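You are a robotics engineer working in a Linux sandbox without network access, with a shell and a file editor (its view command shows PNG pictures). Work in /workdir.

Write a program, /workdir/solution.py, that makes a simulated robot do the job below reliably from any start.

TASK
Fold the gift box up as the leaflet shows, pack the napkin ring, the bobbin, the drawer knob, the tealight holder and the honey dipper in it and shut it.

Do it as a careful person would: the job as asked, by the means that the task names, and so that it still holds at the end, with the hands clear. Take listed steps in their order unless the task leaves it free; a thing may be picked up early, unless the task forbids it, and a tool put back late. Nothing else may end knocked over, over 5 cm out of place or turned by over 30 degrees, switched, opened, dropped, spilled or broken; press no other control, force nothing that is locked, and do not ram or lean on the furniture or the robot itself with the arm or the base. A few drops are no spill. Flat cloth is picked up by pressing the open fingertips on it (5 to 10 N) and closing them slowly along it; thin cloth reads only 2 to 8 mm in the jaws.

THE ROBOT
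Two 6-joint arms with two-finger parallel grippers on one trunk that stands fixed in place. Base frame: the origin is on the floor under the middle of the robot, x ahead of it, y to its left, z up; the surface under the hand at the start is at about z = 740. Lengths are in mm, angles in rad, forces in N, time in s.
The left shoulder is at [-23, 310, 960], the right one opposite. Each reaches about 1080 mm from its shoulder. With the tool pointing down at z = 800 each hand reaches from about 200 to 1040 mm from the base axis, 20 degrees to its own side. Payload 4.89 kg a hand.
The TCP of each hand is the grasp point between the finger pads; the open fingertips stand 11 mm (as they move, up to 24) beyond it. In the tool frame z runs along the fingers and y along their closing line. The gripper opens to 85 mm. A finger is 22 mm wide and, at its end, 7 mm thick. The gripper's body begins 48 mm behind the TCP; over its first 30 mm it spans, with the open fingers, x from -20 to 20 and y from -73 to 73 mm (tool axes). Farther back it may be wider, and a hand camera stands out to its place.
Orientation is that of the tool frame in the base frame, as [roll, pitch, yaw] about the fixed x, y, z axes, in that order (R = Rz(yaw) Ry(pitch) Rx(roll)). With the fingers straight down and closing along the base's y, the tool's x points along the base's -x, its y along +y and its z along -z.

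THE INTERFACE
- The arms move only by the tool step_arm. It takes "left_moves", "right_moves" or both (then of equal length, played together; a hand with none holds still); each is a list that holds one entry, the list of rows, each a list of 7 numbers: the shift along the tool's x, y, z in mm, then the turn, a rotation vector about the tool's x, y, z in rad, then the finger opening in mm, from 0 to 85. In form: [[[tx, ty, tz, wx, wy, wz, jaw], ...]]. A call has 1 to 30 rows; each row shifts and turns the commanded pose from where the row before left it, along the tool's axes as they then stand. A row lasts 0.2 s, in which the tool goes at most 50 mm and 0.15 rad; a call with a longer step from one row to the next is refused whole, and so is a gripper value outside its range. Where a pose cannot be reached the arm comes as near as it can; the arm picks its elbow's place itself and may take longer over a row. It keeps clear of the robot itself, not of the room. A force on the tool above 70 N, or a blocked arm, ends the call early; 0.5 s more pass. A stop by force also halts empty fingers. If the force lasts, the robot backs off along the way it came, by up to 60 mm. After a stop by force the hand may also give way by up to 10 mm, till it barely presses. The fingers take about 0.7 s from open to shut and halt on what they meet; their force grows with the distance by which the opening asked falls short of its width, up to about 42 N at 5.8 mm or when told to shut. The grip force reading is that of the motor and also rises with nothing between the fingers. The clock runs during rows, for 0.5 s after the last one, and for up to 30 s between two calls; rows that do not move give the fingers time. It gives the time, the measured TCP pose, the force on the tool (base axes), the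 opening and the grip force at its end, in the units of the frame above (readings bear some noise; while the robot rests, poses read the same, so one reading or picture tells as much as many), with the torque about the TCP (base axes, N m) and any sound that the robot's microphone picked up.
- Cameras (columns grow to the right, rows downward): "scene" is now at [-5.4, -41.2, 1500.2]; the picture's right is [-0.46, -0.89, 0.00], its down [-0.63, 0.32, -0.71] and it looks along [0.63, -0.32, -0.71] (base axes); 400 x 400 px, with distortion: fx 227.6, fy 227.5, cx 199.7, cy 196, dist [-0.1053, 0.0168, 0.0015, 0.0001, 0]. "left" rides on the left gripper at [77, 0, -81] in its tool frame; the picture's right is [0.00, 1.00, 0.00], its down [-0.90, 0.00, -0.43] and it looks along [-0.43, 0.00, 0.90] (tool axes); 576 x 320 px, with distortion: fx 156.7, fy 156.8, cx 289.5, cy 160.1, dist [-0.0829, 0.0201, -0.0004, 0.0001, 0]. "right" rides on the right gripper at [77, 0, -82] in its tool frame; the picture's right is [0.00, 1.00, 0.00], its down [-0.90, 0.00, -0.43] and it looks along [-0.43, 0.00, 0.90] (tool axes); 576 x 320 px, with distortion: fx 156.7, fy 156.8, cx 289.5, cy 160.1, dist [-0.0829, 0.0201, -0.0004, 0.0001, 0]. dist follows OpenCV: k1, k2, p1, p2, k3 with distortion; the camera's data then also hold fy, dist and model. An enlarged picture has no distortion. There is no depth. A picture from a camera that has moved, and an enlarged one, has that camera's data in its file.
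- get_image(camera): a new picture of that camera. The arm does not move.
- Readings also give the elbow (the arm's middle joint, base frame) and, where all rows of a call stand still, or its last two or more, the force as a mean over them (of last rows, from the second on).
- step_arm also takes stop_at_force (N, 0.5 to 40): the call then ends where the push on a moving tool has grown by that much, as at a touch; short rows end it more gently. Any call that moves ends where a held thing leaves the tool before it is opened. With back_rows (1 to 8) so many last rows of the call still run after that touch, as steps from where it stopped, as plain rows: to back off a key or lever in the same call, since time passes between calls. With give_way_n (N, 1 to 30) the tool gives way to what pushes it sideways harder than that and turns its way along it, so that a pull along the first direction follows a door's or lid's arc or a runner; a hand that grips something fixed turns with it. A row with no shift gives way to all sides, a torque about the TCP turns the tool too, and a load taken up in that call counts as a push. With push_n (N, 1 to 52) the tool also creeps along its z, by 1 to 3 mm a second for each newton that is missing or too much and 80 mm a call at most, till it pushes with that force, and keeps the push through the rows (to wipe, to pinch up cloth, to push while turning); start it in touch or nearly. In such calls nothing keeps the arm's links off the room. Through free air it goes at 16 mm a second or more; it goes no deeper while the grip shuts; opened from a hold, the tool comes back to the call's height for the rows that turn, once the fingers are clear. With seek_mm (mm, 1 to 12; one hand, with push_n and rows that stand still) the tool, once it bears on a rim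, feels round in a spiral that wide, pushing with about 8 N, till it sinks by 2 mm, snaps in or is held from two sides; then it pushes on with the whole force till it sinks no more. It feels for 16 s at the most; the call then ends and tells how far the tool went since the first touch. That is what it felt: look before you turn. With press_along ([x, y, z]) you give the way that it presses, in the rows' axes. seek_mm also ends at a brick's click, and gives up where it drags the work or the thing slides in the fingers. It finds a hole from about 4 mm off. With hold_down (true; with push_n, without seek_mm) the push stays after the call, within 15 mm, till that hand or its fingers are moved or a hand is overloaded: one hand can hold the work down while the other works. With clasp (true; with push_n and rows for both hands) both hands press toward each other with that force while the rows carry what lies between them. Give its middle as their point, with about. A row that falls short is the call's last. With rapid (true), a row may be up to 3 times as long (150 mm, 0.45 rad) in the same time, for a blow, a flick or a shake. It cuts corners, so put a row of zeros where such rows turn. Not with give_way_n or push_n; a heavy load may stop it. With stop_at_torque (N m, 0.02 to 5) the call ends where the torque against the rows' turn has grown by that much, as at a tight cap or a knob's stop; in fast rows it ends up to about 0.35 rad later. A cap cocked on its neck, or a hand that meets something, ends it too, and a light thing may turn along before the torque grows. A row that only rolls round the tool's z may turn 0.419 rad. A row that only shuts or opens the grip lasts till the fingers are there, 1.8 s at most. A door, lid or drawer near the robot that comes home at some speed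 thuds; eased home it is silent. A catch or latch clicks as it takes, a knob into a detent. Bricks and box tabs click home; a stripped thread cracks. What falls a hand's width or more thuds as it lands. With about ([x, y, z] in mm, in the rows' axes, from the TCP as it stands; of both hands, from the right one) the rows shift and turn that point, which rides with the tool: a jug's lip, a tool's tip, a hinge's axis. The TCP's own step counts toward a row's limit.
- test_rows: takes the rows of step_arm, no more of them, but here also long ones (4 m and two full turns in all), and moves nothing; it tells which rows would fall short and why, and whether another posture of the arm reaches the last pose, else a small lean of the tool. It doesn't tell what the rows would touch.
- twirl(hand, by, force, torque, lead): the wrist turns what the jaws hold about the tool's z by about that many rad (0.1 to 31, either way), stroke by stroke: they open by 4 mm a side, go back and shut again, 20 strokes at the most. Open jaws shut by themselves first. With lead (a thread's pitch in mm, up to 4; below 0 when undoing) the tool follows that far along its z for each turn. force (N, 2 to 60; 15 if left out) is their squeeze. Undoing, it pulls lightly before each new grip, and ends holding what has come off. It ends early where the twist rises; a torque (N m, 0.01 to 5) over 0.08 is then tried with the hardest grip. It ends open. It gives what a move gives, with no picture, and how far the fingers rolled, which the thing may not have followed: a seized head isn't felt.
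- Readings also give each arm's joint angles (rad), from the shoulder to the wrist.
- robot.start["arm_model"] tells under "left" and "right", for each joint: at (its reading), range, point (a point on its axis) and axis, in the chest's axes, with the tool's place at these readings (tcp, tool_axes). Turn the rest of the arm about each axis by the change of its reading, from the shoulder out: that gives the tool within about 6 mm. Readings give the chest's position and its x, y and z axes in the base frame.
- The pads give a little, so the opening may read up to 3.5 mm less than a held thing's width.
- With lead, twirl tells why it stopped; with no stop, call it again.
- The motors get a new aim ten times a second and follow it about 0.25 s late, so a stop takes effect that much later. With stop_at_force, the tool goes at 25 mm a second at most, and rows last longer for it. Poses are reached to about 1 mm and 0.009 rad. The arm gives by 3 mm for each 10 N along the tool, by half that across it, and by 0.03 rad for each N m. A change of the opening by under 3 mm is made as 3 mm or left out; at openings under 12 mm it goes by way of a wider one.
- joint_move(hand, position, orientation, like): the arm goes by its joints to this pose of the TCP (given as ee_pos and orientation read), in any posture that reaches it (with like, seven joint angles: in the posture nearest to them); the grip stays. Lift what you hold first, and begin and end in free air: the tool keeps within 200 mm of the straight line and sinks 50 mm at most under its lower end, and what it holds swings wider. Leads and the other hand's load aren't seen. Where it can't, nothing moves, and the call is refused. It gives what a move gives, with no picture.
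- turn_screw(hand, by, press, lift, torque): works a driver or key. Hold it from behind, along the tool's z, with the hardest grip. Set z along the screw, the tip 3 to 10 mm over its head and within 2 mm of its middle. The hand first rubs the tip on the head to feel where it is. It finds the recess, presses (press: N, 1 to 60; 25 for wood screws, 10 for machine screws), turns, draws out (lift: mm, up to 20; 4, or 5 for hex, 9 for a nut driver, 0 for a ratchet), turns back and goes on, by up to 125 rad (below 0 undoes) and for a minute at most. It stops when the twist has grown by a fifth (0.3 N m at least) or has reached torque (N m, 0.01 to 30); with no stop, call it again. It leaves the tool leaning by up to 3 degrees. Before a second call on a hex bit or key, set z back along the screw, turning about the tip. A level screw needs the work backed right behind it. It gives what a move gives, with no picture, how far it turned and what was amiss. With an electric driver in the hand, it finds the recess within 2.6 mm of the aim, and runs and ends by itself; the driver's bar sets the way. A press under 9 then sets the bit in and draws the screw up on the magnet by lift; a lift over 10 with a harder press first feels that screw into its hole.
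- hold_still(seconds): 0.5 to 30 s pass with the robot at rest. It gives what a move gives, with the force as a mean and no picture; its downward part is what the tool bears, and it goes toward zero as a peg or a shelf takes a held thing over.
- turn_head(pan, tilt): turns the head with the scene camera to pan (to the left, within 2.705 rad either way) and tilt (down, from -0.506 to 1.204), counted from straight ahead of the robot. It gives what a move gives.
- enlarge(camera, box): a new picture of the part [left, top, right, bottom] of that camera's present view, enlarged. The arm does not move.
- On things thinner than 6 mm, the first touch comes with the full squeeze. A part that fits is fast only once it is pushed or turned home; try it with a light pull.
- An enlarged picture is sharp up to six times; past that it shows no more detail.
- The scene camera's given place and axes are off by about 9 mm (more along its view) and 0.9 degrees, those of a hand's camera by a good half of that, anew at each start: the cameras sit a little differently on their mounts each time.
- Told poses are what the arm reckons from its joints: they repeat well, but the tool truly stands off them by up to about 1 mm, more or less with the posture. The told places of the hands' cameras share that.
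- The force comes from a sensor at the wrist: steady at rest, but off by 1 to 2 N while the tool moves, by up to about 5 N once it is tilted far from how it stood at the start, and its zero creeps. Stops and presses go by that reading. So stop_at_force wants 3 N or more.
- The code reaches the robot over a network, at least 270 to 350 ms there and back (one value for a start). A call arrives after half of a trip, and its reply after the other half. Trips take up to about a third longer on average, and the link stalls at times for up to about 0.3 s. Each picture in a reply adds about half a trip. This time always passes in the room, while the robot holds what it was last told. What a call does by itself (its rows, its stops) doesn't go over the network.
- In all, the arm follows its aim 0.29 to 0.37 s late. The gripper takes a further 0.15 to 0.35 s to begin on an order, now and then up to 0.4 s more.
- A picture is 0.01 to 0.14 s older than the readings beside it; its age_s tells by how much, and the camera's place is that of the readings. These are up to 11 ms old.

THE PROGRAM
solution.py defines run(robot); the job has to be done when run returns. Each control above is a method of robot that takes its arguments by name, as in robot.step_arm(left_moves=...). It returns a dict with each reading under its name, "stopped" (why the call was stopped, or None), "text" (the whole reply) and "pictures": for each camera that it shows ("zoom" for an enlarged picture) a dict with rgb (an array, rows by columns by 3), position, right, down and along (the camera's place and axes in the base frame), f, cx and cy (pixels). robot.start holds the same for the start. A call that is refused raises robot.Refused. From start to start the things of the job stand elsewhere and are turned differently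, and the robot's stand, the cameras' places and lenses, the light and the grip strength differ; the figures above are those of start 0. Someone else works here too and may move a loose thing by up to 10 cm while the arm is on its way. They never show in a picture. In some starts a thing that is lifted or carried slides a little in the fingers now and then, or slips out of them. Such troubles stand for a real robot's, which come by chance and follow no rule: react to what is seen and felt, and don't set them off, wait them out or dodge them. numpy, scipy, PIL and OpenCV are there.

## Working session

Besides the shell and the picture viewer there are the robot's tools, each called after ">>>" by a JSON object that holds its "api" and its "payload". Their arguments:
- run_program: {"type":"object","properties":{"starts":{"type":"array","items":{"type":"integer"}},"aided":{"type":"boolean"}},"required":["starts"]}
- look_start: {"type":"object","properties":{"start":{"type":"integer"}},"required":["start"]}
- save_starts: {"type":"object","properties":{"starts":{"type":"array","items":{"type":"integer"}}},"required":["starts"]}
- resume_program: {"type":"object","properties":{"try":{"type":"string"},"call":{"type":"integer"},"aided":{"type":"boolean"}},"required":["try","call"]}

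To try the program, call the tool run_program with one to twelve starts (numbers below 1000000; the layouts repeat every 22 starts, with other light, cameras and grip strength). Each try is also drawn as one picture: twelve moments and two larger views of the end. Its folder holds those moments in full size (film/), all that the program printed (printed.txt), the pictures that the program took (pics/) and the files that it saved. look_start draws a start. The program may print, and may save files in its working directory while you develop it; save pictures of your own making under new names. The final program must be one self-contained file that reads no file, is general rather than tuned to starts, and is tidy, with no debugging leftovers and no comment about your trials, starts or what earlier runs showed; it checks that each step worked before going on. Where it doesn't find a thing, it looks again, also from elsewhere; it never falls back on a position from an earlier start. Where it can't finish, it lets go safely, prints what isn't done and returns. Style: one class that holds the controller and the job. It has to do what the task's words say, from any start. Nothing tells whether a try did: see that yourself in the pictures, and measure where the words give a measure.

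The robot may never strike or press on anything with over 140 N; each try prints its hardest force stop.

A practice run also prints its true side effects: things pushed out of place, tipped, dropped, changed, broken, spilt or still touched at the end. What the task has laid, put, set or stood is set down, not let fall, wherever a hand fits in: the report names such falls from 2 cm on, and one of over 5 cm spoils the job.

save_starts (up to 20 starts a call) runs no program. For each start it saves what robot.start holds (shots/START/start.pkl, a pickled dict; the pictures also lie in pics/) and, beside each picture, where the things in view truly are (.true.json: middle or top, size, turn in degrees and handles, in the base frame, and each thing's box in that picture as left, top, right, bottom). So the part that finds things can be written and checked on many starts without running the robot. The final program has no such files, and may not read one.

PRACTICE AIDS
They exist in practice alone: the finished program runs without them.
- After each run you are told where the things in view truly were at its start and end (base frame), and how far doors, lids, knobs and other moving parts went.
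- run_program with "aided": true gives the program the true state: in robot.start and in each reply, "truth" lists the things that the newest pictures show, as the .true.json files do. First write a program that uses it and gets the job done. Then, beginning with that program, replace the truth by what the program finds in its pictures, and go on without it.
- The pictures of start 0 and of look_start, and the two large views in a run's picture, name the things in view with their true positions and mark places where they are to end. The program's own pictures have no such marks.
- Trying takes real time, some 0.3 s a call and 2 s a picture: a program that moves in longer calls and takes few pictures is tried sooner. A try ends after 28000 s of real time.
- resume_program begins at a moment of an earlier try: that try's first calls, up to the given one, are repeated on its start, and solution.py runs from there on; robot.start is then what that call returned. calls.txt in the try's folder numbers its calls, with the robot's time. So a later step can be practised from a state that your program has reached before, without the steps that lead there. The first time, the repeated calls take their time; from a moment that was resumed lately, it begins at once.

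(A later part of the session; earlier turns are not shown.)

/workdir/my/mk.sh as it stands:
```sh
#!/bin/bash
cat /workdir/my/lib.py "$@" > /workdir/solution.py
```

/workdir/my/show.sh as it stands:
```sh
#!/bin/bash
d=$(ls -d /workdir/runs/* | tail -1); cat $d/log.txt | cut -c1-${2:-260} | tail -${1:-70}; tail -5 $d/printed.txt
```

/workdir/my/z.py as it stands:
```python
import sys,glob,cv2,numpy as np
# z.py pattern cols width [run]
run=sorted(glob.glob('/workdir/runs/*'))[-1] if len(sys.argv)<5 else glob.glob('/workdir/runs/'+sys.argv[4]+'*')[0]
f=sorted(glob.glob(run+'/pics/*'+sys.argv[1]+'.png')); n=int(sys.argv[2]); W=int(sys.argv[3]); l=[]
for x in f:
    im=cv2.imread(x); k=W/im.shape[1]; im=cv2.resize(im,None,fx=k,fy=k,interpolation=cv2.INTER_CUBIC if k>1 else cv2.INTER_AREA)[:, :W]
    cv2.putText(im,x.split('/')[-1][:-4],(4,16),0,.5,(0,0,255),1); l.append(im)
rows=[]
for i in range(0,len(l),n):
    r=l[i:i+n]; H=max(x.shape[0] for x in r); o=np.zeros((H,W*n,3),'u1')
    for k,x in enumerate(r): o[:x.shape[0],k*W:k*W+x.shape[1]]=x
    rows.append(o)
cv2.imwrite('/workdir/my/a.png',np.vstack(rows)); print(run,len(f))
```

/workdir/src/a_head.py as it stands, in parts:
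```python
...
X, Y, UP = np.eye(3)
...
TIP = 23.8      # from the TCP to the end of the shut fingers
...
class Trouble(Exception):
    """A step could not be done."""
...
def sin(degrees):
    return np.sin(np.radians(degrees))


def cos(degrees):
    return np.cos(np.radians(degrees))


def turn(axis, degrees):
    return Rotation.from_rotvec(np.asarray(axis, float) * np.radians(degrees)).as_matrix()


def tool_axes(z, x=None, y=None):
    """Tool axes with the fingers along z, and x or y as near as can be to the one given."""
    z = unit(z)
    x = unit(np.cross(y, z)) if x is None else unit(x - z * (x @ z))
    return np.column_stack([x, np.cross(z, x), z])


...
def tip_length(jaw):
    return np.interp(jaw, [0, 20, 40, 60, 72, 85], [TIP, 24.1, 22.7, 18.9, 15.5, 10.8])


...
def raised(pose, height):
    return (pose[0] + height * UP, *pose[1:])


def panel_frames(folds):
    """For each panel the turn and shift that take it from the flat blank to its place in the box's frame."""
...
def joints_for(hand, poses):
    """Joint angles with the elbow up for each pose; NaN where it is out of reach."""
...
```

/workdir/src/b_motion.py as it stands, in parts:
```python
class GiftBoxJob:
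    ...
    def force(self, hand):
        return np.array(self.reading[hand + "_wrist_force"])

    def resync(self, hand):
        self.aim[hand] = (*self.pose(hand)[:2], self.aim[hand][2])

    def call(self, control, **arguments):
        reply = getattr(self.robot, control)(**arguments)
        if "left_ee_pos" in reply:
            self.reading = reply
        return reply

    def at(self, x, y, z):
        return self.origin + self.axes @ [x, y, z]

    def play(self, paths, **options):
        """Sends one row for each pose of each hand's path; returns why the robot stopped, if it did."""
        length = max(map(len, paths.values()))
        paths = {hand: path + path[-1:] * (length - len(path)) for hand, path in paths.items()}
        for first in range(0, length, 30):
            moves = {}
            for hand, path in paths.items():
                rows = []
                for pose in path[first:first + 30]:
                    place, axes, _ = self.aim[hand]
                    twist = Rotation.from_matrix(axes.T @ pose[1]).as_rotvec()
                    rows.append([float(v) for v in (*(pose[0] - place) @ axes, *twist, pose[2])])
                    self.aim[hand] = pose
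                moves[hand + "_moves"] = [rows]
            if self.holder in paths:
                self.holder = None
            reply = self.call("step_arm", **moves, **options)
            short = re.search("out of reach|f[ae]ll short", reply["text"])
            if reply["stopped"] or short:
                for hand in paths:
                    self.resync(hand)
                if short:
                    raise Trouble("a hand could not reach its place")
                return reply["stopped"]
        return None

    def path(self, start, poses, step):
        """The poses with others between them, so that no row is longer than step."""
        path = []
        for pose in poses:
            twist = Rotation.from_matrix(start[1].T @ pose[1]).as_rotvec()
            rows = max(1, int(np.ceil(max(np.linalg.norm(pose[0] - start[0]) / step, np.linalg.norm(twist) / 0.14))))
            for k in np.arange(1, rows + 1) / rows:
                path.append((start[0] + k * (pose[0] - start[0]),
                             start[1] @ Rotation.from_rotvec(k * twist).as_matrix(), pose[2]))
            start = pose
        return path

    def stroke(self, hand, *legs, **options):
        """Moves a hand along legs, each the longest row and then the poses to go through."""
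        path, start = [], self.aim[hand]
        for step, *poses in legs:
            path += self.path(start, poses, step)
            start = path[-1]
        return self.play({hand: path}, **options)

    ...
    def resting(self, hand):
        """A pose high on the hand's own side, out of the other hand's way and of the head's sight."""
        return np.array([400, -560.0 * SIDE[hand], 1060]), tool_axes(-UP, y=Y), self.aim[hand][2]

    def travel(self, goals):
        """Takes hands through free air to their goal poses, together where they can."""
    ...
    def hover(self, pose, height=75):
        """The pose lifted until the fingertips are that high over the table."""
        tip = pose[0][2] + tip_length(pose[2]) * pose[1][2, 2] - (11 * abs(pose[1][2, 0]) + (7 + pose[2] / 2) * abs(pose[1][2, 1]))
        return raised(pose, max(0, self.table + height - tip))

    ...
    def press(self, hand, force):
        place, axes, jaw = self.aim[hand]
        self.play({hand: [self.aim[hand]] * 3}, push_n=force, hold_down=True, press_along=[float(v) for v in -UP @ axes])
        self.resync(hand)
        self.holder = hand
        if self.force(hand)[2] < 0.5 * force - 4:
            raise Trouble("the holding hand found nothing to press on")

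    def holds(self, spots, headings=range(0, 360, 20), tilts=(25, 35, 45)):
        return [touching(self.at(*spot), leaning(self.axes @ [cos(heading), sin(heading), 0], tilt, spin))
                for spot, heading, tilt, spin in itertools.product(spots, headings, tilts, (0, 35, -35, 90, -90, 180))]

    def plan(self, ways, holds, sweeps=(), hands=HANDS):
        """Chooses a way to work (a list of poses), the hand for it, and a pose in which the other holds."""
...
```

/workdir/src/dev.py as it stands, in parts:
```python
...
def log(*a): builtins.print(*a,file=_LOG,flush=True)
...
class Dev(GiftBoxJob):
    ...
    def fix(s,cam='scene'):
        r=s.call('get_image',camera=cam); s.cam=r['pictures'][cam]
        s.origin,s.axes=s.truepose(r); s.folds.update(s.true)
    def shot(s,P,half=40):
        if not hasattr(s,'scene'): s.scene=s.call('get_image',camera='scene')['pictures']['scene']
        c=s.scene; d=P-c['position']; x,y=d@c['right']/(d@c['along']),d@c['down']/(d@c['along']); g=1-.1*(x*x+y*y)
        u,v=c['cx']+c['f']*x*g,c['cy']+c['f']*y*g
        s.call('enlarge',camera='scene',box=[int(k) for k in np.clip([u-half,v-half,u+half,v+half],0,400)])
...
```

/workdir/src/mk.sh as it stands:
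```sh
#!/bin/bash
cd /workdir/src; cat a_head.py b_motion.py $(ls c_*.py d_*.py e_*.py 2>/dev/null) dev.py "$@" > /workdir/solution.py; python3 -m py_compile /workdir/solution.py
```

```bash
cd /workdir/src; python3 - <<'E'
s=open('b_motion.py').read()
a=s.index('    def play(self'); b=s.index('    def path(self')
s=s[:a]+'''    def play(self, paths, **options):
        """Sends one row for each pose of each hand's path; returns why the robot stopped, if it did."""
        length = max(map(len, paths.values()))
        paths = {hand: path + path[-1:] * (length - len(path)) for hand, path in paths.items()}
        if self.holder in paths:
            self.holder = None
        first = 0
        while first < length:
            moves = {}
            for hand, path in paths.items():
                rows = []
                for pose in path[first:first + 30]:
                    place, axes, _ = self.aim[hand]
                    twist = Rotation.from_matrix(axes.T @ pose[1]).as_rotvec()
                    rows.append([float(v) for v in (*(pose[0] - place) @ axes, *twist, pose[2])])
                    self.aim[hand] = pose
                moves[hand + "_moves"] = [rows]
            reply = self.call("step_arm", **moves, **options)
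            stop, short = reply["stopped"], re.search("out of reach|f[ae]ll short", reply["text"])
            if not stop and not short:
                first += 30
                continue
            for hand in paths:
                self.resync(hand)
            if short:
                raise Trouble("a hand could not reach its place")
            if "left the tool" not in stop or options.get("rapid"):
                return stop
            first += int(re.search(r"row (\\d+)", stop)[1]) - 1
            for hand, path in paths.items():
                lead = self.path(self.aim[hand], [path[first]], 12)[:-1]
                if lead:
                    self.play({hand: lead})
        return None

'''+s[b:]
open('b_motion.py','w').write(s)
E
cat > x3.py <<'E'
def run(robot):
    s=Dev(robot); h='right'
    s.origin,s.axes=np.array([521.,-107.5,740]),turn(UP,-1.05); s.edge=(X,410.)
    s.folds.update({'right side':88,'left side':88,'right front ear':90,'left front ear':90,'right back ear':-40,'left back ear':-40,'front wall':90,'wall top':60,'inner wall':120})
    s.aim[h]=(*s.aim[h][:2],7); s.aim['left']=(*s.aim['left'][:2],0); s.holder='left'; s.spot=s.at(0,80,3)
    _,_,hold=s.plan([[s.aim[h]]],s.holds([(70,-95,58),(-70,-95,58),(82,-95,58)],headings=(0,20,40,140,160,180)),hands=[h])
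    s.travel({'left':s.hover(hold,100)}); s.stroke('left',(15,raised(hold,2)))
    p,R,_=s.aim[h]
    def S(t):
        F=panel_frames(s.true); Q,o=F['inner wall']; s.S(t); log('        tab',Q@[0,-205.8,1.5]+o,s.true['front wall'],s.true['wall top'],s.true['inner wall'],s.reading['right_finger_force'],s.reading['right_opening'])
    s.stroke(h,(10,(p,R,20),(p,R,20),(p,R,20))); S('open')
    s.stroke(h,(10,(p,R,13),(p,R,13),(p,R,13))); S('light')
    for f in (25,40,52,52):
        try: s.press('left',f)
        except Trouble as e: log(e)
        S('press%d'%f)
    for k in range(8):
        if s.force('left')[2]>60: break
        s.stroke('left',(1,raised(s.aim['left'],-1.5),raised(s.aim['left'],-1.5))); S('more')
    for j in (10,7,0):
        s.stroke(h,(10,(p,R,j),(p,R,j),(p,R,j),(p,R,j))); S('j%d'%j)
    for dy in (-2,-4,2,4,0):
        s.stroke(h,(1,(p+dy*s.axes[:,1],R,0))); S('dy%d'%dy)
    s.stroke(h,(2,(p-10*UP,R,0))); S('pull')
    s.stroke(h,(10,(p-10*UP,R,20),(p-10*UP,R,20),(p-10*UP,R,20))); S('open')
    s.shot(s.at(0,-100,20),25)
E
./mk.sh x3.py
```

```text
(no output)
```

>>> {"api": "resume_program", "payload": {"try": "027_start15", "call": 104, "aided": true}}

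```text
start 15: the program ran to its end; ended at 285 s after 24 calls; force stops 0; side effects: gift box roll is still touched; gift box inner is still touched; picture: runs/033_start15/film.png
truly, at the start (base frame, mm): gift box middle [572.0, -210.0, 741.0], turned 2.0 degrees; napkin ring middle [588.0, -507.0, 751.0], turned -19.0 degrees; gift box inside top [572.0, -208.0, 743.0], turned 2.0 degrees; bobbin middle [582.0, -606.0, 752.0], turned -6.0 degrees; drawer knob middle [480.0, -468.0, 752.0], turned -158.0 degrees; tealight holder middle [787.0, -406.0, 751.0], turned -83.0 degrees; honey dipper middle [879.0, -550.0, 751.0], turned -16.0 degrees; gift box left front ear middle [457.0, -342.0, 741.0], turned to -0.0 degrees (shut 90.0, open 0.0); gift box back wall middle [567.0, -84.0, 741.0], turned to -0.0 degrees (shut 90.0, open 0.0); gift box lid middle [563.0, 36.0, 741.0], turned to 0.0 degrees (shut 90.0, open 0.0); gift box inner wall middle [579.0, -390.0, 741.0], turned to 0.0 degrees (shut 90.0, open 0.0); gift box left lid wing middle [452.0, 35.0, 741.0], turned to 0.0 degrees (shut 90.0, open 0.0); gift box left back ear middle [447.0, -90.0, 741.0], turned to 0.0 degrees (shut 90.0, open 0.0); gift box right lid wing middle [673.0, 44.0, 741.0], turned to 0.0 degrees (shut 90.0, open 0.0); gift box right back ear middle [688.0, -80.0, 741.0], turned to 0.0 degrees (shut 90.0, open 0.0); gift box wall top middle [578.0, -363.0, 741.0], turned to 0.0 degrees (shut 90.0, open 0.0)
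truly, at the end (base frame, mm): gift box middle [528.0, -108.0, 742.0], turned -3.0 degrees; napkin ring middle [588.0, -507.0, 751.0], turned -19.0 degrees; gift box inside top [528.0, -107.0, 743.0], turned -3.0 degrees; bobbin middle [582.0, -606.0, 752.0], turned -6.0 degrees; drawer knob middle [480.0, -468.0, 752.0], turned -158.0 degrees; tealight holder middle [787.0, -406.0, 751.0], turned -83.0 degrees; honey dipper middle [879.0, -550.0, 751.0], turned -16.0 degrees; gift box inner wall middle [523.0, -202.0, 768.0], turned to 105.6 degrees (shut 90.0, open 0.0); gift box wall top middle [523.0, -207.0, 791.0], turned to 70.4 degrees (shut 90.0, open 0.0); gift box front wall middle [523.0, -210.0, 766.0], turned to 89.5 degrees (shut 90.0, open 0.0); gift box right front ear middle [591.0, -210.0, 766.0], turned to 89.6 degrees (shut 90.0, open 0.0); gift box left front ear middle [455.0, -203.0, 766.0], turned to 89.6 degrees (shut 90.0, open 0.0); gift box right side middle [625.0, -113.0, 766.0], turned to 88.3 degrees (shut 90.0, open 0.0); gift box left side middle [431.0, -103.0, 766.0], turned to 88.3 degrees (shut 90.0, open 0.0); gift box right back ear middle [649.0, 4.0, 765.0], turned to -41.4 degrees (shut 90.0, open 0.0); gift box back wall middle [535.0, 17.0, 742.0], turned to -0.3 degrees (shut 90.0, open 0.0)
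truly, parts that move: gift box left front ear turns from 90 (shut) to 0 (open) degrees: -0 at the start, -0 to 90 on the way, 89.6 at the end; gift box back wall turns from 90 (shut) to 0 (open) degrees: -0 at the start, -0.6 to -0 on the way, -0.3 at the end; gift box lid turns from 90 (shut) to 0 (open) degrees: 0 at the start, 0 to 0 on the way, 0 at the end; gift box inner wall turns from 90 (shut) to 0 (open) degrees: 0 at the start, 0 to 123.6 on the way, 105.6 at the end; gift box left lid wing turns from 90 (shut) to 0 (open) degrees: 0 at the start, 0 to 0 on the way, 0 at the end; gift box left back ear turns from 90 (shut) to 0 (open) degrees: 0 at the start, -38.2 to 0 on the way, -38.2 at the end; gift box right lid wing turns from 90 (shut) to 0 (open) degrees: 0 at the start, 0 to 0 on the way, 0 at the end; gift box right back ear turns from 90 (shut) to 0 (open) degrees: 0 at the start, -41.4 to 0 on the way, -41.4 at the end
```

```bash
cd /workdir; my/show.sh 70 230
```

```text
plan right 0 spot [ 82. -95.  58.] az 40 tilt 45 room 16 cpu 0.05
   travel left 3.8s [-0.8  0.1 -0. ]
open      251.1 L [ 87.1 -89.7  85.6] F [ 0.8 -0.1  1. ] j0 R [  0.5 -97.4  37.6] F [0.9 1.  0.2] j20 box [ 1.1 -4.5] -1.0 0 IW=116 FW=90 WT=46 LFE=90 RFE=90 RBE=-41 LBE=-38 RS=88 LS=88
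        tab [  0.  -81.9   6.8] 89.5 46.1 116.3 1.1 20.4
light     253.5 L [ 87.2 -89.8  85.6] F [ 0.8 -0.1  1.1] j0 R [  0.6 -97.5  37.9] F [-0.1 -0.4  1.3] j16 box [ 1.  -2.5] -1.0 0 IW=124 FW=90 WT=45 LFE=90 RFE=90 RBE=-41 LBE=-38 RS=88 LS=88
        tab [  0.  -87.4   5.2] 90.4 45.3 123.6 5.6 15.6
press25   255.1 L [ 87.2 -89.6  77.3] F [-3.3  2.5 19.9] j0 R [  0.6 -97.4  37.9] F [ 1.7 -1.3  0.2] j14 box [ 1.  -1.5] -1.0 0 IW=118 FW=90 WT=53 LFE=90 RFE=90 RBE=-41 LBE=-38 RS=88 LS=88
        tab [  0.  -88.6   4.4] 90.0 52.6 118.4 2.5 14.4
press40   256.7 L [ 87.8 -89.   75.4] F [-7.5  5.6 38. ] j0 R [  0.5 -97.3  38.2] F [ 2.2 -1.4  0.3] j14 box [ 3.  -0.4] -2.0 0 IW=101 FW=89 WT=72 LFE=90 RFE=90 RBE=-41 LBE=-38 RS=88 LS=88
        tab [  0.  -89.4   2.3] 89.3 71.7 101.4 1.7 14.0
press52   258.3 L [ 88.3 -89.1  74.9] F [-8.8  7.1 51.8] j0 R [  0.4 -97.2  38.5] F [ 2.5 -1.5  0.3] j14 box [ 4.  -0.4] -2.0 0 IW=101 FW=89 WT=72 LFE=90 RFE=90 RBE=-41 LBE=-38 RS=88 LS=88
        tab [  0.  -89.3   2.3] 89.2 71.9 101.1 2.2 14.0
press52   259.8 L [ 88.5 -89.5  75.1] F [-7.7  6.6 51.9] j0 R [  0.5 -97.3  38.6] F [ 2.5 -2.2  0.5] j14 box [ 4.  -1.4] -2.0 0 IW=101 FW=89 WT=72 LFE=90 RFE=90 RBE=-41 LBE=-38 RS=88 LS=88
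        tab [  0.  -89.2   2.3] 89.2 72.0 100.9 2.6 14.4
more      261.4 L [ 88.8 -89.5  75. ] F [-10.1   5.7  54.5] j0 R [  0.3 -97.3  38.6] F [ 3.1 -1.7  0.4] j14 box [ 5.  -1.4] -2.0 0 IW=101 FW=89 WT=72 LFE=90 RFE=90 RBE=-41 LBE=-38 RS=88 LS=88
        tab [  0.  -89.2   2.3] 89.2 72.2 100.7 2.3 14.4
more      263.0 L [ 88.8 -89.6  74.9] F [-8.5  6.9 58.3] j0 R [  0.3 -97.3  38.6] F [ 3.1 -1.6  0.6] j14 box [ 5.  -1.4] -2.0 0 IW=100 FW=89 WT=72 LFE=90 RFE=90 RBE=-41 LBE=-38 RS=88 LS=88
        tab [  0.  -89.1   2.3] 89.2 72.3 100.5 2.3 14.4
more      264.6 L [ 89.  -89.5  74.8] F [-9.9  5.1 60.5] j0 R [  0.3 -97.3  38.6] F [ 3.  -1.1  0.5] j14 box [ 5.  -1.4] -2.0 0 IW=100 FW=89 WT=72 LFE=90 RFE=90 RBE=-41 LBE=-38 RS=88 LS=88
        tab [  0.  -89.    2.3] 89.2 72.5 100.2 3.2 14.4
j10       266.7 L [ 89.3 -89.6  74.6] F [-9.3  4.8 60.3] j0 R [  0.5 -97.5  38.6] F [ 2.1 -1.4  0.2] j14 box [ 5.  -1.4] -2.0 0 IW=100 FW=89 WT=72 LFE=90 RFE=90 RBE=-41 LBE=-38 RS=88 LS=88
        tab [  0.  -89.    2.3] 89.2 72.5 100.2 12.2 14.4
j7        268.5 L [ 89.4 -89.6  74.7] F [-9.   4.8 60.1] j0 R [  0.3 -97.9  38.7] F [ 4.9 -2.8  0.4] j14 box [ 5.  -1.4] -2.0 0 IW=101 FW=89 WT=72 LFE=90 RFE=90 RBE=-41 LBE=-38 RS=88 LS=88
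        tab [  0.  -89.2   2.3] 89.2 72.2 100.7 25.5 14.0
j0        270.2 L [ 89.4 -89.6  74.7] F [-8.1  4.7 59.8] j0 R [  0.4 -98.1  38.7] F [ 4.4 -3.   0. ] j14 box [ 5.  -1.4] -2.0 0 IW=101 FW=89 WT=72 LFE=90 RFE=90 RBE=-41 LBE=-38 RS=88 LS=88
        tab [  0.  -89.6   2.3] 89.3 71.9 101.4 25.9 14.0
dy-2      271.8 L [ 89.5 -89.6  74.7] F [-8.4  4.6 60. ] j0 R [  0.4 -98.6  38.8] F [ 3.  -0.7  6. ] j14 box [ 5.  -1.4] -2.0 0 IW=102 FW=89 WT=72 LFE=90 RFE=90 RBE=-41 LBE=-38 RS=88 LS=88
        tab [  0.  -89.8   2.3] 89.3 71.6 102.0 25.7 13.6
dy-4      273.2 L [ 89.6 -89.8  74.8] F [-8.4  3.5 60.1] j0 R [   0.4 -100.    38.6] F [4.  4.4 5.6] j13 box [ 4.1 -3.4] -1.0 0 IW=103 FW=89 WT=71 LFE=90 RFE=90 RBE=-41 LBE=-38 RS=88 LS=88
        tab [  0.  -90.2   2.2] 89.3 71.4 102.6 26.1 13.2
dy2       275.4 L [ 89.7 -89.6  74.8] F [-8.3  5.1 60.7] j0 R [  0.6 -98.3  38.7] F [ 4.5 -7.8  2.1] j13 box [ 5.  -1.4] -2.0 0 IW=104 FW=89 WT=71 LFE=90 RFE=90 RBE=-41 LBE=-38 RS=88 LS=88
        tab [  0.  -90.5   2.2] 89.4 70.9 103.5 26.0 13.2
dy4       276.8 L [ 89.8 -89.3  74.8] F [-7.8  5.5 60.5] j0 R [  0.8 -96.8  38.6] F [  3.4 -11.9   3.7] j13 box [ 7.  -0.4] -3.0 0 IW=104 FW=90 WT=71 LFE=90 RFE=90 RBE=-41 LBE=-38 RS=88 LS=88
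        tab [  0.  -90.8   2.2] 89.5 70.7 104.0 25.6 13.2
dy0       278.5 L [ 89.8 -89.3  74.9] F [-7.8  5.6 60.5] j0 R [  0.7 -97.3  38.6] F [ 4.1 -0.7  2. ] j13 box [ 7.  -0.4] -3.0 0 IW=105 FW=90 WT=70 LFE=90 RFE=90 RBE=-41 LBE=-38 RS=88 LS=88
        tab [  0.  -91.2   2.2] 89.5 70.5 104.6 26.2 12.8
pull      280.5 L [ 89.7 -89.2  74.9] F [-6.5  4.7 59.4] j0 R [  0.7 -97.5  38.5] F [-3.5 -4.  28.6] j12 box [ 7.  -0.4] -3.0 0 IW=105 FW=90 WT=70 LFE=90 RFE=90 RBE=-41 LBE=-38 RS=88 LS=88
        tab [  0.  -91.6   2.2] 89.5 70.5 105.1 25.6 12.4
open      284.1 L [ 90.1 -89.4  74.9] F [-6.9  5.5 60.2] j0 R [  0.9 -97.8  38.2] F [ 0.8  0.1 -0.8] j20 box [ 7.  -0.4] -3.0 0 IW=106 FW=90 WT=70 LFE=90 RFE=90 RBE=-41 LBE=-38 RS=88 LS=88
        tab [  0.  -91.9   2.2] 89.5 70.4 105.6 0.1 20.0
```

```bash
cd /workdir; for r in 028 029 030 031; do echo == $r; cat runs/${r}_start15/log.txt | cut -c1-220 | head -20; done; ls runs/*/pics | grep -c zoom
```

```text
== 028
hard L [ 0.3 95.9 27.2] F [ 0.   3.9 40. ] R [ -0.2 -98.1  37.8] F [-0.3 -1.5  4.9] box [-0.   0.5  1. ] -1.0 0 {'inner wall': 121.0, 'front wall': 90.6, 'wall top': 58.3, 'left front ear': 90.0, 'right front ear': 90.0,
9.2 24.3
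down4 L [ 0.3 95.9 27.2] F [ 0.5  3.9 39.9] R [ -0.1 -98.1  37.8] F [-2.2 -2.5 12.9] box [-0.   0.5  1. ] -1.0 0 {'inner wall': 120.5, 'front wall': 90.5, 'wall top': 58.9, 'left front ear': 90.0, 'right front ear': 90.0
9.2 24.2 
down8 L [ 0.3 95.9 27.2] F [ 1.1  3.6 39.7] R [ -0.1 -98.1  37.7] F [-4.7 -3.1 23.4] box [-0.   0.5  1. ] -1.0 0 {'inner wall': 119.9, 'front wall': 90.5, 'wall top': 59.5, 'left front ear': 90.0, 'right front ear': 90.0
9.2 24.2 
down12 L [ 0.3 95.9 27.2] F [ 1.4  3.4 39.5] R [  0.6 -97.9  35.3] F [-4.2 -3.5 28.1] box [-0.   0.5  1. ] -1.0 0 {'inner wall': 119.3, 'front wall': 90.5, 'wall top': 60.2, 'left front ear': 90.0, 'right front ear': 90.
9.2 24.2 
down16 L [ 0.3 95.9 27.2] F [ 0.9  3.3 39.7] R [  1.  -98.   31.3] F [-2.2 -2.6 28.9] box [-0.   0.5  1. ] -1.0 0 {'inner wall': 118.9, 'front wall': 90.5, 'wall top': 60.6, 'left front ear': 90.0, 'right front ear': 90.
9.2 24.5 
down20 L [ 0.3 95.9 27.2] F [ 1.1  3.4 39.7] R [  1.3 -98.2  27.9] F [-2.5 -3.  27.8] box [-0.   0.5  1. ] -1.0 0 {'inner wall': 118.6, 'front wall': 90.5, 'wall top': 61.0, 'left front ear': 89.9, 'right front ear': 89.
9.2 24.6 
box [ 521.4 -107.4  740. ] -0.8823851686888924
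open L [ 0.3 95.8 27.2] F [-0.1  3.6 40.3] R [ -0.8 -97.3  36.5] F [0.1 1.9 0.5] box [-0.4  0.4  1. ] -1.0 0 {'inner wall': 115.3, 'front wall': 89.3, 'wall top': 46.1, 'left front ear': 89.5, 'right front ear': 89.5, 'r
off L [ 0.2 95.8 27.2] F [ 0.3  3.6 40.1] R [ -1.  -97.9 106.6] F [0.8 0.8 0.2] box [-0.4  0.4  1. ] -1.0 0 {'inner wall': 78.0, 'front wall': 51.2, 'wall top': 32.8, 'left front ear': 85.7, 'right front ear': 85.7, 'rig
box [ 521.2 -107.2  740. ] -1.0999044588566786
parked L [ 0.1 95.6 27.2] F [-2.1  4.7 40.8] R [ -64.9 -374.2  340.4] F [-0.2 -0.1  0.2] box [-0.2  0.2  1. ] -1.0 0 {'inner wall': 77.8, 'front wall': 51.1, 'wall top': 32.8, 'left front ear': 85.7, 'right front ear': 8
== 029
spin 0
== 030
== 031
plan right 0 spot [ 82. -97.  58.] az 40 tilt 45 room 16 cpu 0.05
   travel left 3.9s [-0.4 -0.5 -0.5]
press10   250.4 L [ 87.3 -92.   76.1] F [ 0.3 -0.2  4.8] j0 R [  0.5 -97.6  37.4] F [0.3 0.6 3.7] j9 box [1.  0.5] -1.0 0 IW=120 FW=90 WT=60 LFE=90 RFE=90 RBE=-41 LBE=-38 RS=88 LS=88
press20   252.0 L [ 87.5 -92.5  74.3] F [-0.5 -1.3 16.2] j0 R [  0.5 -97.6  37.4] F [ 0.8 -0.1  3. ] j9 box [1.  0.5] -1.0 0 IW=120 FW=90 WT=60 LFE=90 RFE=90 RBE=-41 LBE=-38 RS=88 LS=88
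press30   253.6 L [ 87.8 -93.   73.4] F [-3.9  0.1 29.5] j0 R [  0.5 -97.6  37.3] F [2.3 0.  2.5] j9 box [1.  0.5] -1.0 0 IW=119 FW=90 WT=60 LFE=90 RFE=90 RBE=-41 LBE=-38 RS=88 LS=88
press40   255.2 L [ 87.9 -92.9  73.3] F [-6.6  1.5 40.5] j0 R [  0.5 -97.5  37.3] F [3.2 0.3 1.7] j9 box [1.  0.5] -1.0 0 IW=119 FW=90 WT=61 LFE=90 RFE=90 RBE=-41 LBE=-38 RS=88 LS=88
press50   256.7 L [ 88. -93.  73.] F [-8.7  2.7 49. ] j0 R [  0.5 -97.6  37.1] F [4.5 0.1 0.8] j9 box [1.  0.5] -1.0 0 IW=116 FW=90 WT=63 LFE=90 RFE=90 RBE=-41 LBE=-38 RS=88 LS=88
leftoff   259.4 L [ 86.8 -92.5 111.2] F [1.6 0.  0.4] j0 R [  0.3 -97.2  37. ] F [1.1 1.8 3.4] j9 box [-0.   1.5] -1.0 0 IW=116 FW=90 WT=63 LFE=90 RFE=90 RBE=-41 LBE=-38 RS=88 LS=88
off       262.0 L [ 86.9 -92.6 111.1] F [ 2.  -0.3  0.7] j0 R [  0.2 -98.2 115.7] F [ 0.2 -0.4  0.2] j30 box [-1.  -1.5] -4.0 8 IW=83 FW=71 WT=36 BW=3 LFE=88 RFE=88 RBE=-41 LBE=-38 RS=88 LS=88
   travel right 2.6s [ 1.9 -1.4 -3.7]
parked    264.6 L [ 89.6 -90.8 111. ] F [ 1.1 -0.4  0.8] j0 R [ -90.7 -462.7  316.3] F [-0.2  0.8 -0.3] j30 box [-0.4 -0.5] -4.0 0 IW=78 FW=51 WT=36 LFE=86 RFE=86 RBE=-41 LBE=-38 RS=88 LS=88
128
```

```bash
cd /workdir; for r in runs/00[3-9]* runs/01[0-4]*; do echo $r $(ls $r/pics | grep png | tr '\n' ' ' | cut -c1-300); done
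```

```text
runs/003_start5 000_left.png 000_right.png 000_scene.png 001_zoom.png 002_zoom.png 003_zoom.png 004_zoom.png 005_zoom.png 006_zoom.png
runs/004_start9 000_left.png 000_right.png 000_scene.png 003_left.png 004_zoom.png 007_left.png 008_zoom.png 010_left.png 011_zoom.png 015_left.png 018_zoom.png 020_zoom.png 023_zoom.png 025_zoom.png
runs/005_start9 000_left.png 000_right.png 000_scene.png 037_scene.png
runs/006_start9 000_left.png 000_right.png 000_scene.png 020_zoom.png 043_zoom.png 047_zoom.png
runs/007_start9 000_left.png 000_right.png 000_scene.png 019_zoom.png 044_zoom.png
runs/008_start9 000_left.png 000_right.png 000_scene.png 019_zoom.png 045_zoom.png
runs/009_start9 000_left.png 000_right.png 000_scene.png 017_zoom.png 048_zoom.png
runs/010_start9 000_left.png 000_right.png 000_scene.png 011_zoom.png 062_zoom.png
runs/011_start9 000_left.png 000_right.png 000_scene.png
runs/012_start9 000_left.png 000_right.png 000_scene.png 012_zoom.png 063_zoom.png
runs/013_start15 000_left.png 000_right.png 000_scene.png 005_right.png
runs/014_start15 000_left.png 000_right.png 000_scene.png 005_right.png 006_zoom.png 007_zoom.png 009_right.png 010_zoom.png 012_zoom.png 014_right.png 015_zoom.png 016_zoom.png 019_right.png 020_zoom.png 021_zoom.png
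```

View /workdir/runs/014_start15/pics/006_zoom.png

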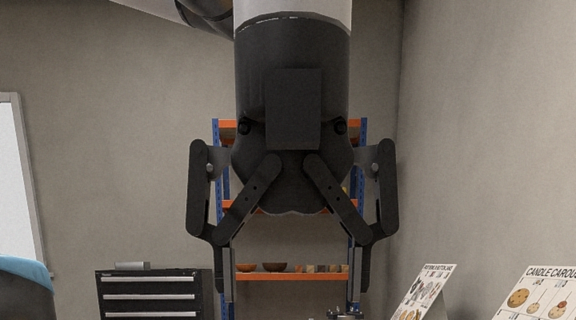

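```bash
cd /workdir; python3 my/z.py zoom 3 560 014
```

```text
/workdir/runs/014_start15 8
```

View /workdir/my/a.png

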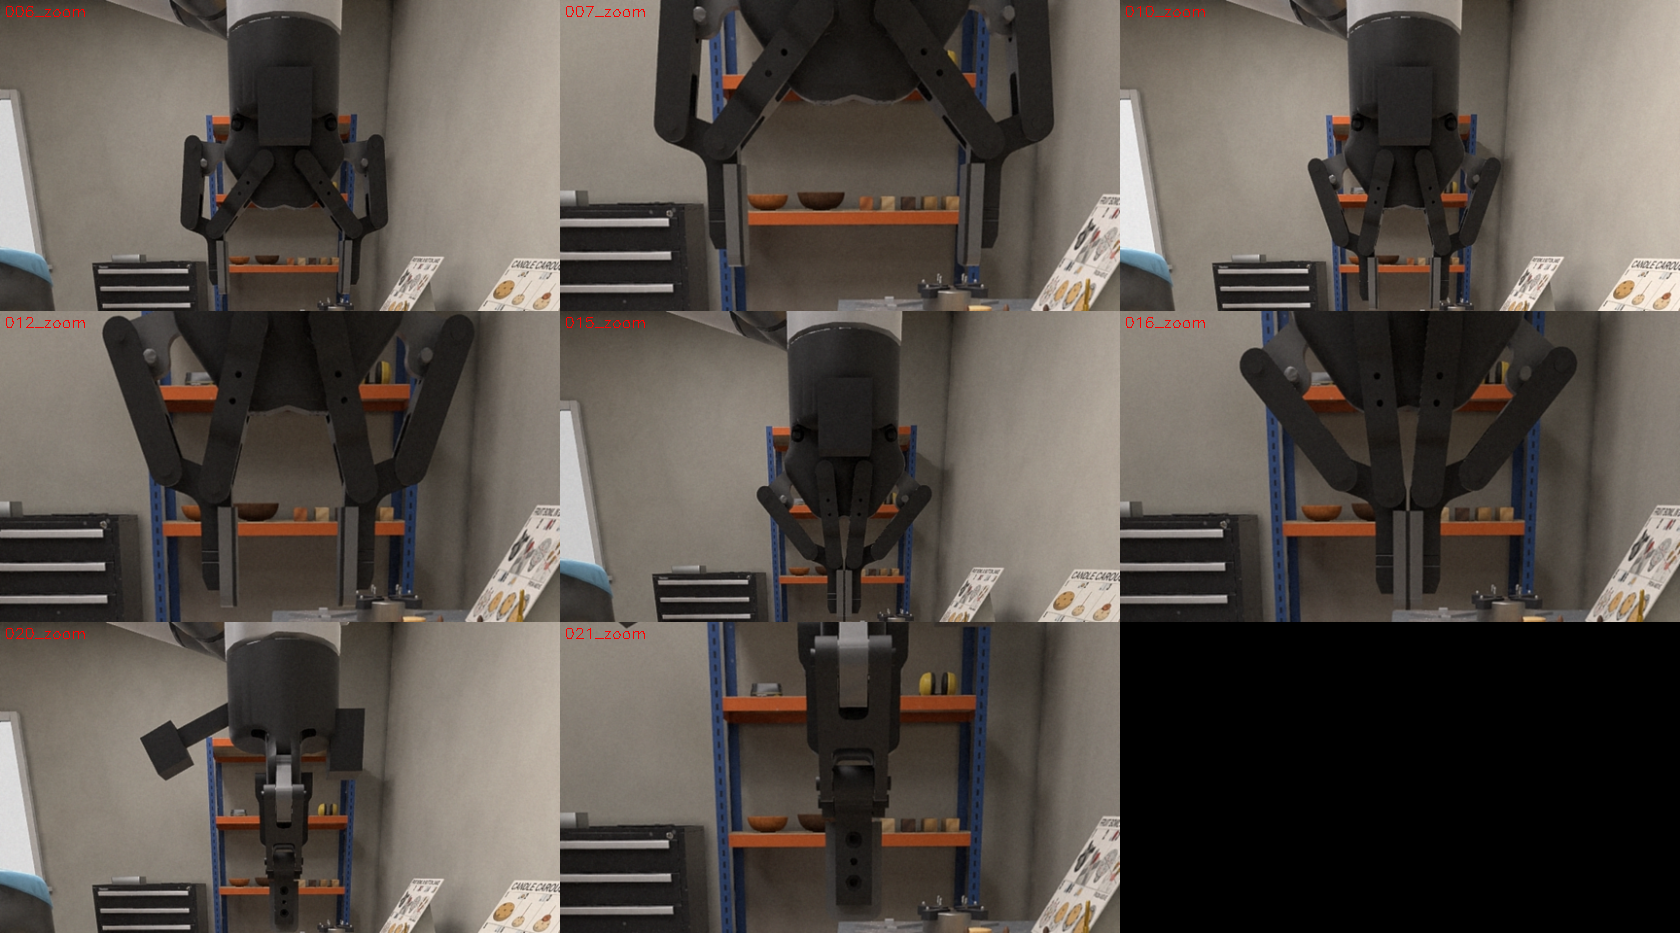

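```bash
cd /workdir; python3 my/z.py zoom 2 800 004
```

```text
/workdir/runs/004_start9 7
```

View /workdir/my/a.png

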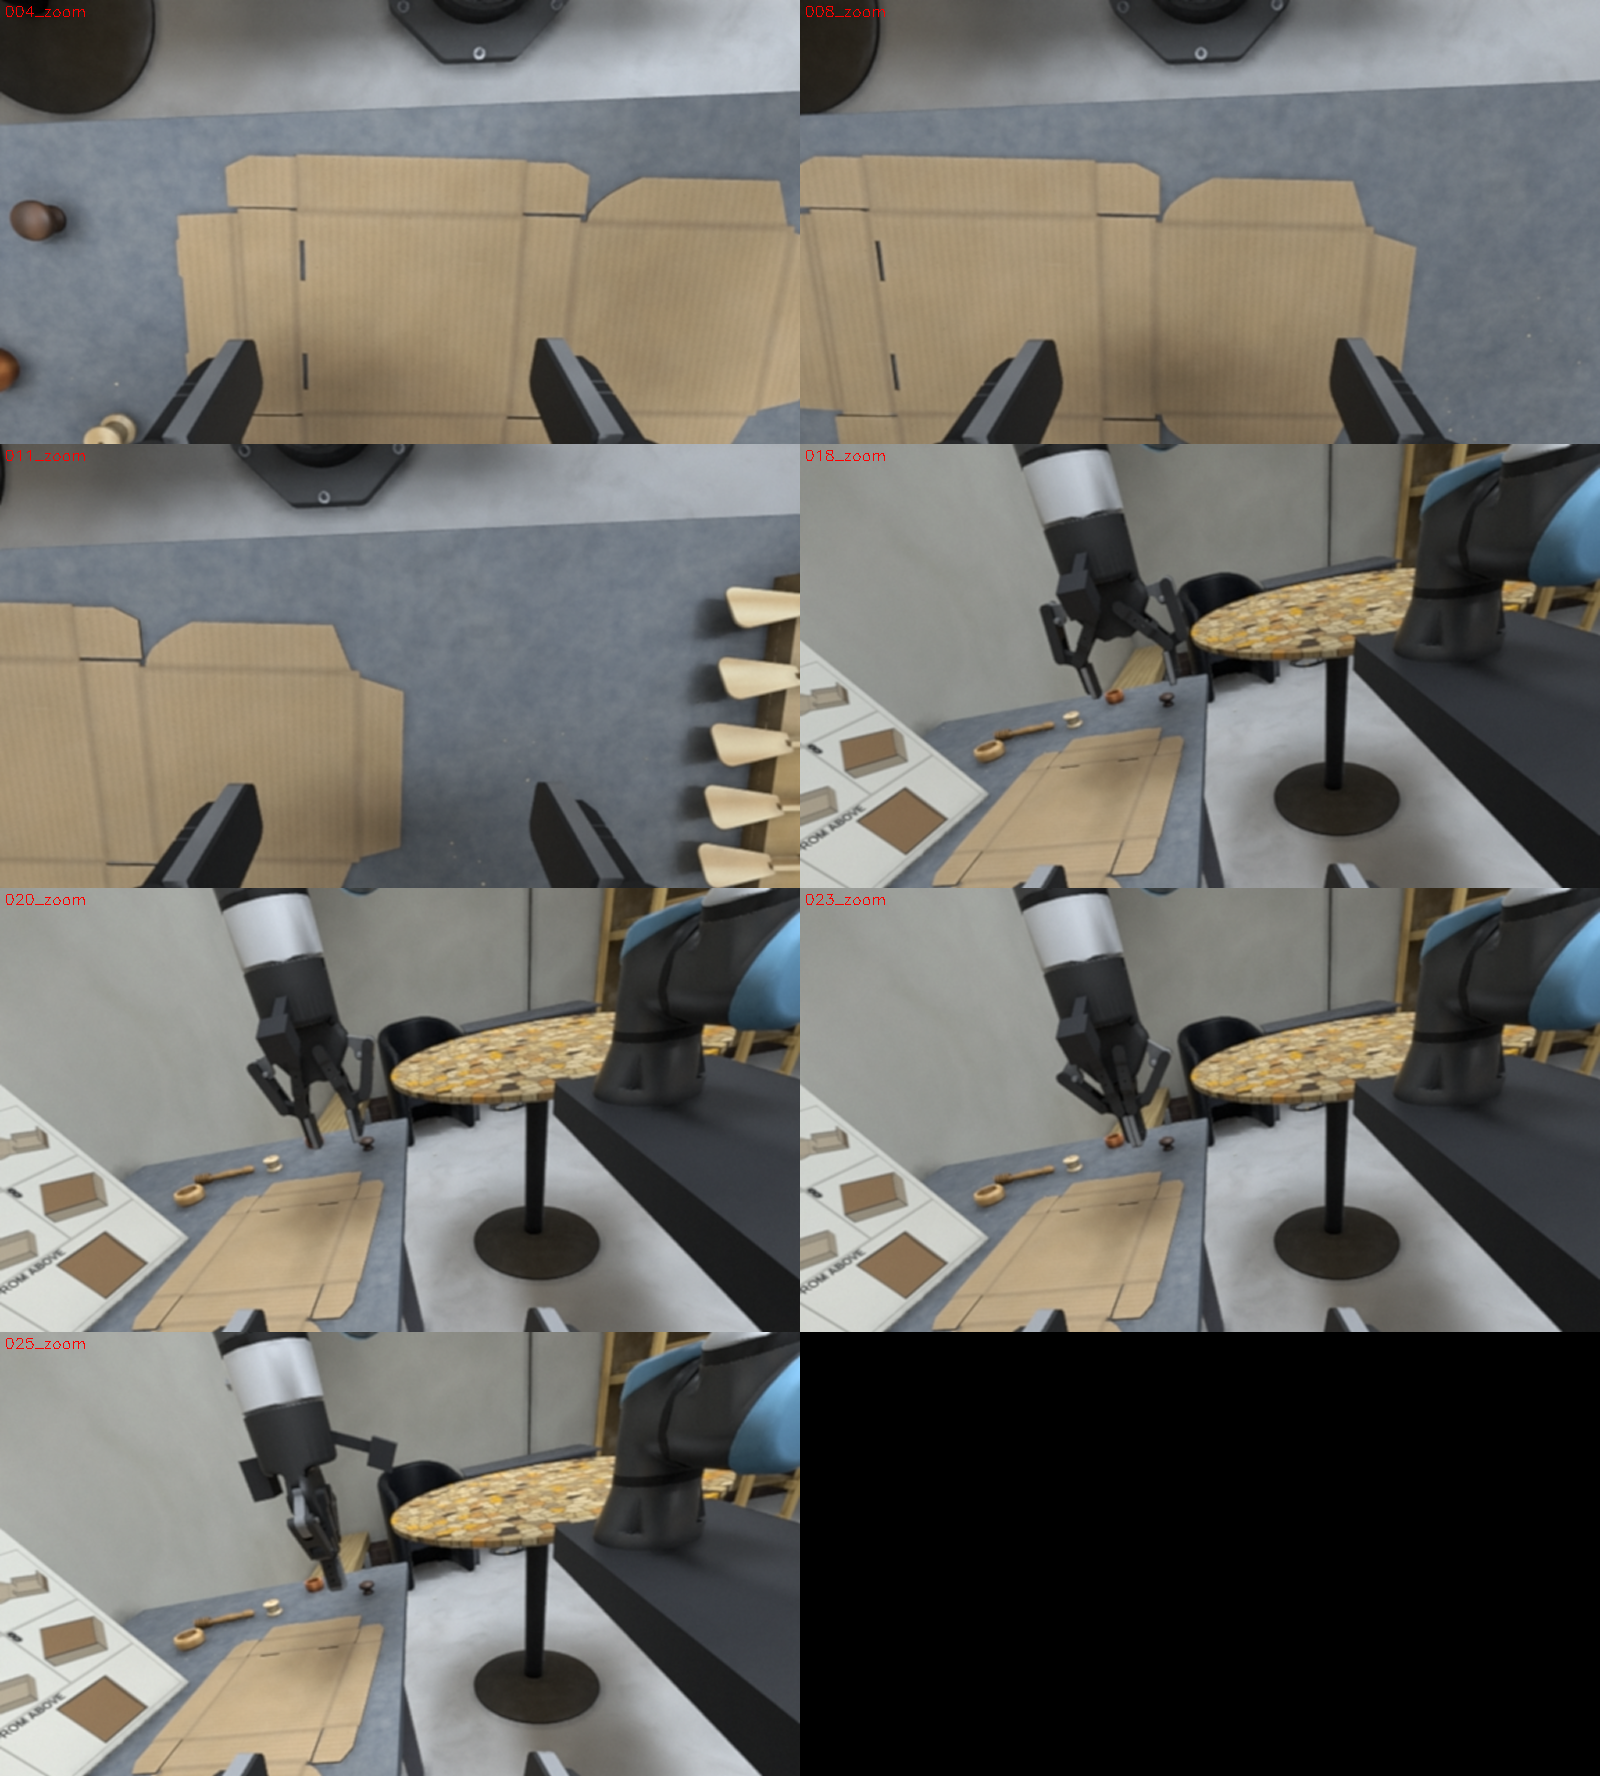

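```bash
cd /workdir; sed -n 60,86p runs/027_start15/calls.txt | tr '\n' ';'; tail -25 runs/027_start15/solution.py
```

```text
60 137.8 s step_arm;61 142.0 s step_arm;62 143.4 s step_arm;63 145.6 s joint_move;64 145.9 s get_image;65 148.5 s joint_move;66 149.8 s step_arm;67 154.8 s step_arm;68 157.6 s step_arm;69 158.9 s step_arm;70 160.8 s joint_move;71 162.2 s step_arm;72 167.2 s step_arm;73 169.9 s step_arm;74 171.3 s step_arm;75 173.1 s step_arm;76 174.6 s step_arm;77 179.0 s joint_move;78 180.8 s step_arm;79 182.8 s step_arm;80 184.9 s step_arm;81 186.1 s step_arm;82 189.5 s step_arm;83 191.4 s step_arm;84 195.4 s step_arm;85 200.3 s step_arm;86 204.3 s step_arm;            c=n*np.cos(rad(phi))+UP*np.sin(rad(phi)); zz=n*np.sin(rad(phi))-UP*np.cos(rad(phi))
            return H+n*u+UP*z+c*j/2-zz*tiplen(j),frame(zz,y=sg*c),j
        p,R,j=pose(-70,9,35,85); s.travel(h,p+UP*70,R,j,z=860); b.one(h,[(p,)],step=20); s.S('set')
        b.one(h,[pose(-45,9,35,85),pose(-36,14,35,85),pose(-24,24,35,85),pose(-12,31,35,85),pose(-1,33,35,85)],step=6); s.S('wall')
        shot(b,s.W(0,-100,20),25)
        def roll(a,r=38):
            phi=min(35,max(0,33*(1-a/80))); u=4+r*np.cos(rad(a))+1.5*np.sin(rad(a)); z=51-r*np.sin(rad(a))+1.5*np.cos(rad(a))
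            j=(u+1)/np.cos(rad(phi)); return pose(-1,z-j*np.sin(rad(phi)),phi,j)
        b.one(h,[pose(-1,36,35,70),pose(-1,38,35,55),roll(-15)],step=4); s.S('on')
        for A in([-5,5,15],[25,35,45],[55,65,72],[80]):
            b.one(h,[roll(a) for a in A],step=4); s.S('roll%d'%A[-1]); print(b.r[h+'_opening'],b.r[h+'_finger_force'])
        p,R,j=pose(-1.5,13,0,9.5); b.one(h,[(p,R,7),(None,),(None,)]); s.S('squeeze'); print(b.r[h+'_opening'],b.r[h+'_finger_force'])
        b.one(h,[(p-UP*5,R,7),(None,)],step=2); s.S('down')
        b.one(h,[(p,R,30),(None,),(None,)]); s.S('open')
        b.one(h,[(p+UP*70,R,30)]); s.S('off')
def run(robot):
    s=J(robot); b=s.b
    s.fix()
    s.ear('right',1,-1,150); s.ear('right',-1,-1,150)
    press(b,'left',b.cmd['left'][1],40,hold_down=True); b.cmd['left']=b.pose('left')
    s.lift('right',s.W(0,-152,1.5),-s.B[:,1],51,160,r=38)
    s.c=s.c+s.B[:,1]*1
    s.pinchlift('right')
    s.straddle('right')
    s.park('right'); s.fix(); shot(b,s.W(0,-100,0),35)
```

```bash
cd /workdir/src; cat > x4.py <<'E'
def run(robot):
    s=Dev(robot); h='right'
    s.origin,s.axes=np.array([520.5,-108.3,740]),turn(UP,-1.0); s.edge=(X,410.)
    s.folds.update({'right side':87,'left side':85,'right front ear':75,'left front ear':75,'right back ear':-40,'left back ear':-40})
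    s.aim[h]=(*s.aim[h][:2],0); s.aim['left']=(*s.aim['left'][:2],0); s.holder='left'; s.spot=s.at(0,80,3)
    def S(t):
        F=panel_frames(s.true); Q,o=F['inner wall']; s.S(t); log('        tab',Q@[0,-205,1.5]+o-[0,-101.7,0],s.true.get('front wall'),s.true.get('wall top'),s.true.get('inner wall'),s.reading['right_finger_force'],s.reading['right_opening'])
    n=s.axes[:,1]
    R=min((tool_axes(-UP,y=k*n) for k in (1,-1)),key=lambda R:abs(joints_for(h,[(s.at(0,-150,30),R)])[0,5]))
    def lead(u,z): return s.at(0,-101.7+u-7,z+TIP),R,0
    s.travel({h:lead(-108,75)}); s.fix('right'); S('start')
    s.stroke(h,(40,lead(-108,12)),(8,lead(-108,3)))
    s.stroke(h,(1.5,lead(-108,-8)),stop_at_force=3)
    z0=s.pose(h)[0][2]-TIP-740-0.6; log('z0',z0)
    push=21; short=7
    s.stroke(h,(3,lead(-108,z0),lead(-101+short,z0))); S('push0')
    short+=np.clip((push+s.force(h)@n)/2,-5,8)
    s.stroke(h,(2,lead(-101+short,z0))); S('push')
    s.stroke(h,(20,*[lead(-50-(51-short)*cos(a),z0+(51-.7*short)*sin(a)) for a in (2,4,7,10,13,16,19,22,26,30,35,40,45)])); S('t45')
    s.stroke(h,(12,lead(-88,31),lead(-104,15),lead(-104,1))); S('rest')
    def arc(a): r=np.interp(a,[5,15,50,60],[96,94,89,88]); return lead(-r*cos(a),r*sin(a)+1.5-np.interp(a,[5,30,60],[9,11,15]))
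    for A in ([5],[8,11,15],[20,25,30],[35,40,45],[50,55,60]):
        s.stroke(h,(6,*map(arc,A))); S('arc%d'%A[-1])
    for p in [(-20,68),(0,71),(16,72),(30,68),(40,60),(43,55)]:
        s.stroke(h,(6,lead(*p))); S(str(p))
    def jaws(a,b,z): return s.at(0,-101.7+(a+b)/2,z+tip_length(b-a)),R,b-a
    s.stroke(h,(3,*[jaws(a,36,55) for a in (24,18,12,6,0,-6,-10)])); S('open')
    s.stroke(h,(3,jaws(-10,38,47),jaws(-5,39,41))); S('down')
    def roll(a,r=35): return jaws(-1,6.7+r*cos(a)+1.5*sin(a),49.3-r*sin(a)+1.5*cos(a))
    for A in ([25,35],[45,55],[65,72],[80]):
        s.stroke(h,(4,*map(roll,A))); S('roll%d'%A[-1])
    p=jaws(-1.5,8.2,13)[0]
    s.stroke(h,(4,*[(p,R,0)]*4)); S('squeeze')
    s.stroke(h,(2,(p-6*UP,R,0))); S('down')
    s.stroke(h,(4,*[(p,R,30)]*4)); S('open')
    s.stroke(h,(30,(p+80*UP,R,30))); S('off')
    s.travel({h:s.resting(h)}); s.fix(); s.shot(s.at(0,-100,20),25); S('parked')
E
./mk.sh x4.py
```

```text
(no output)
```

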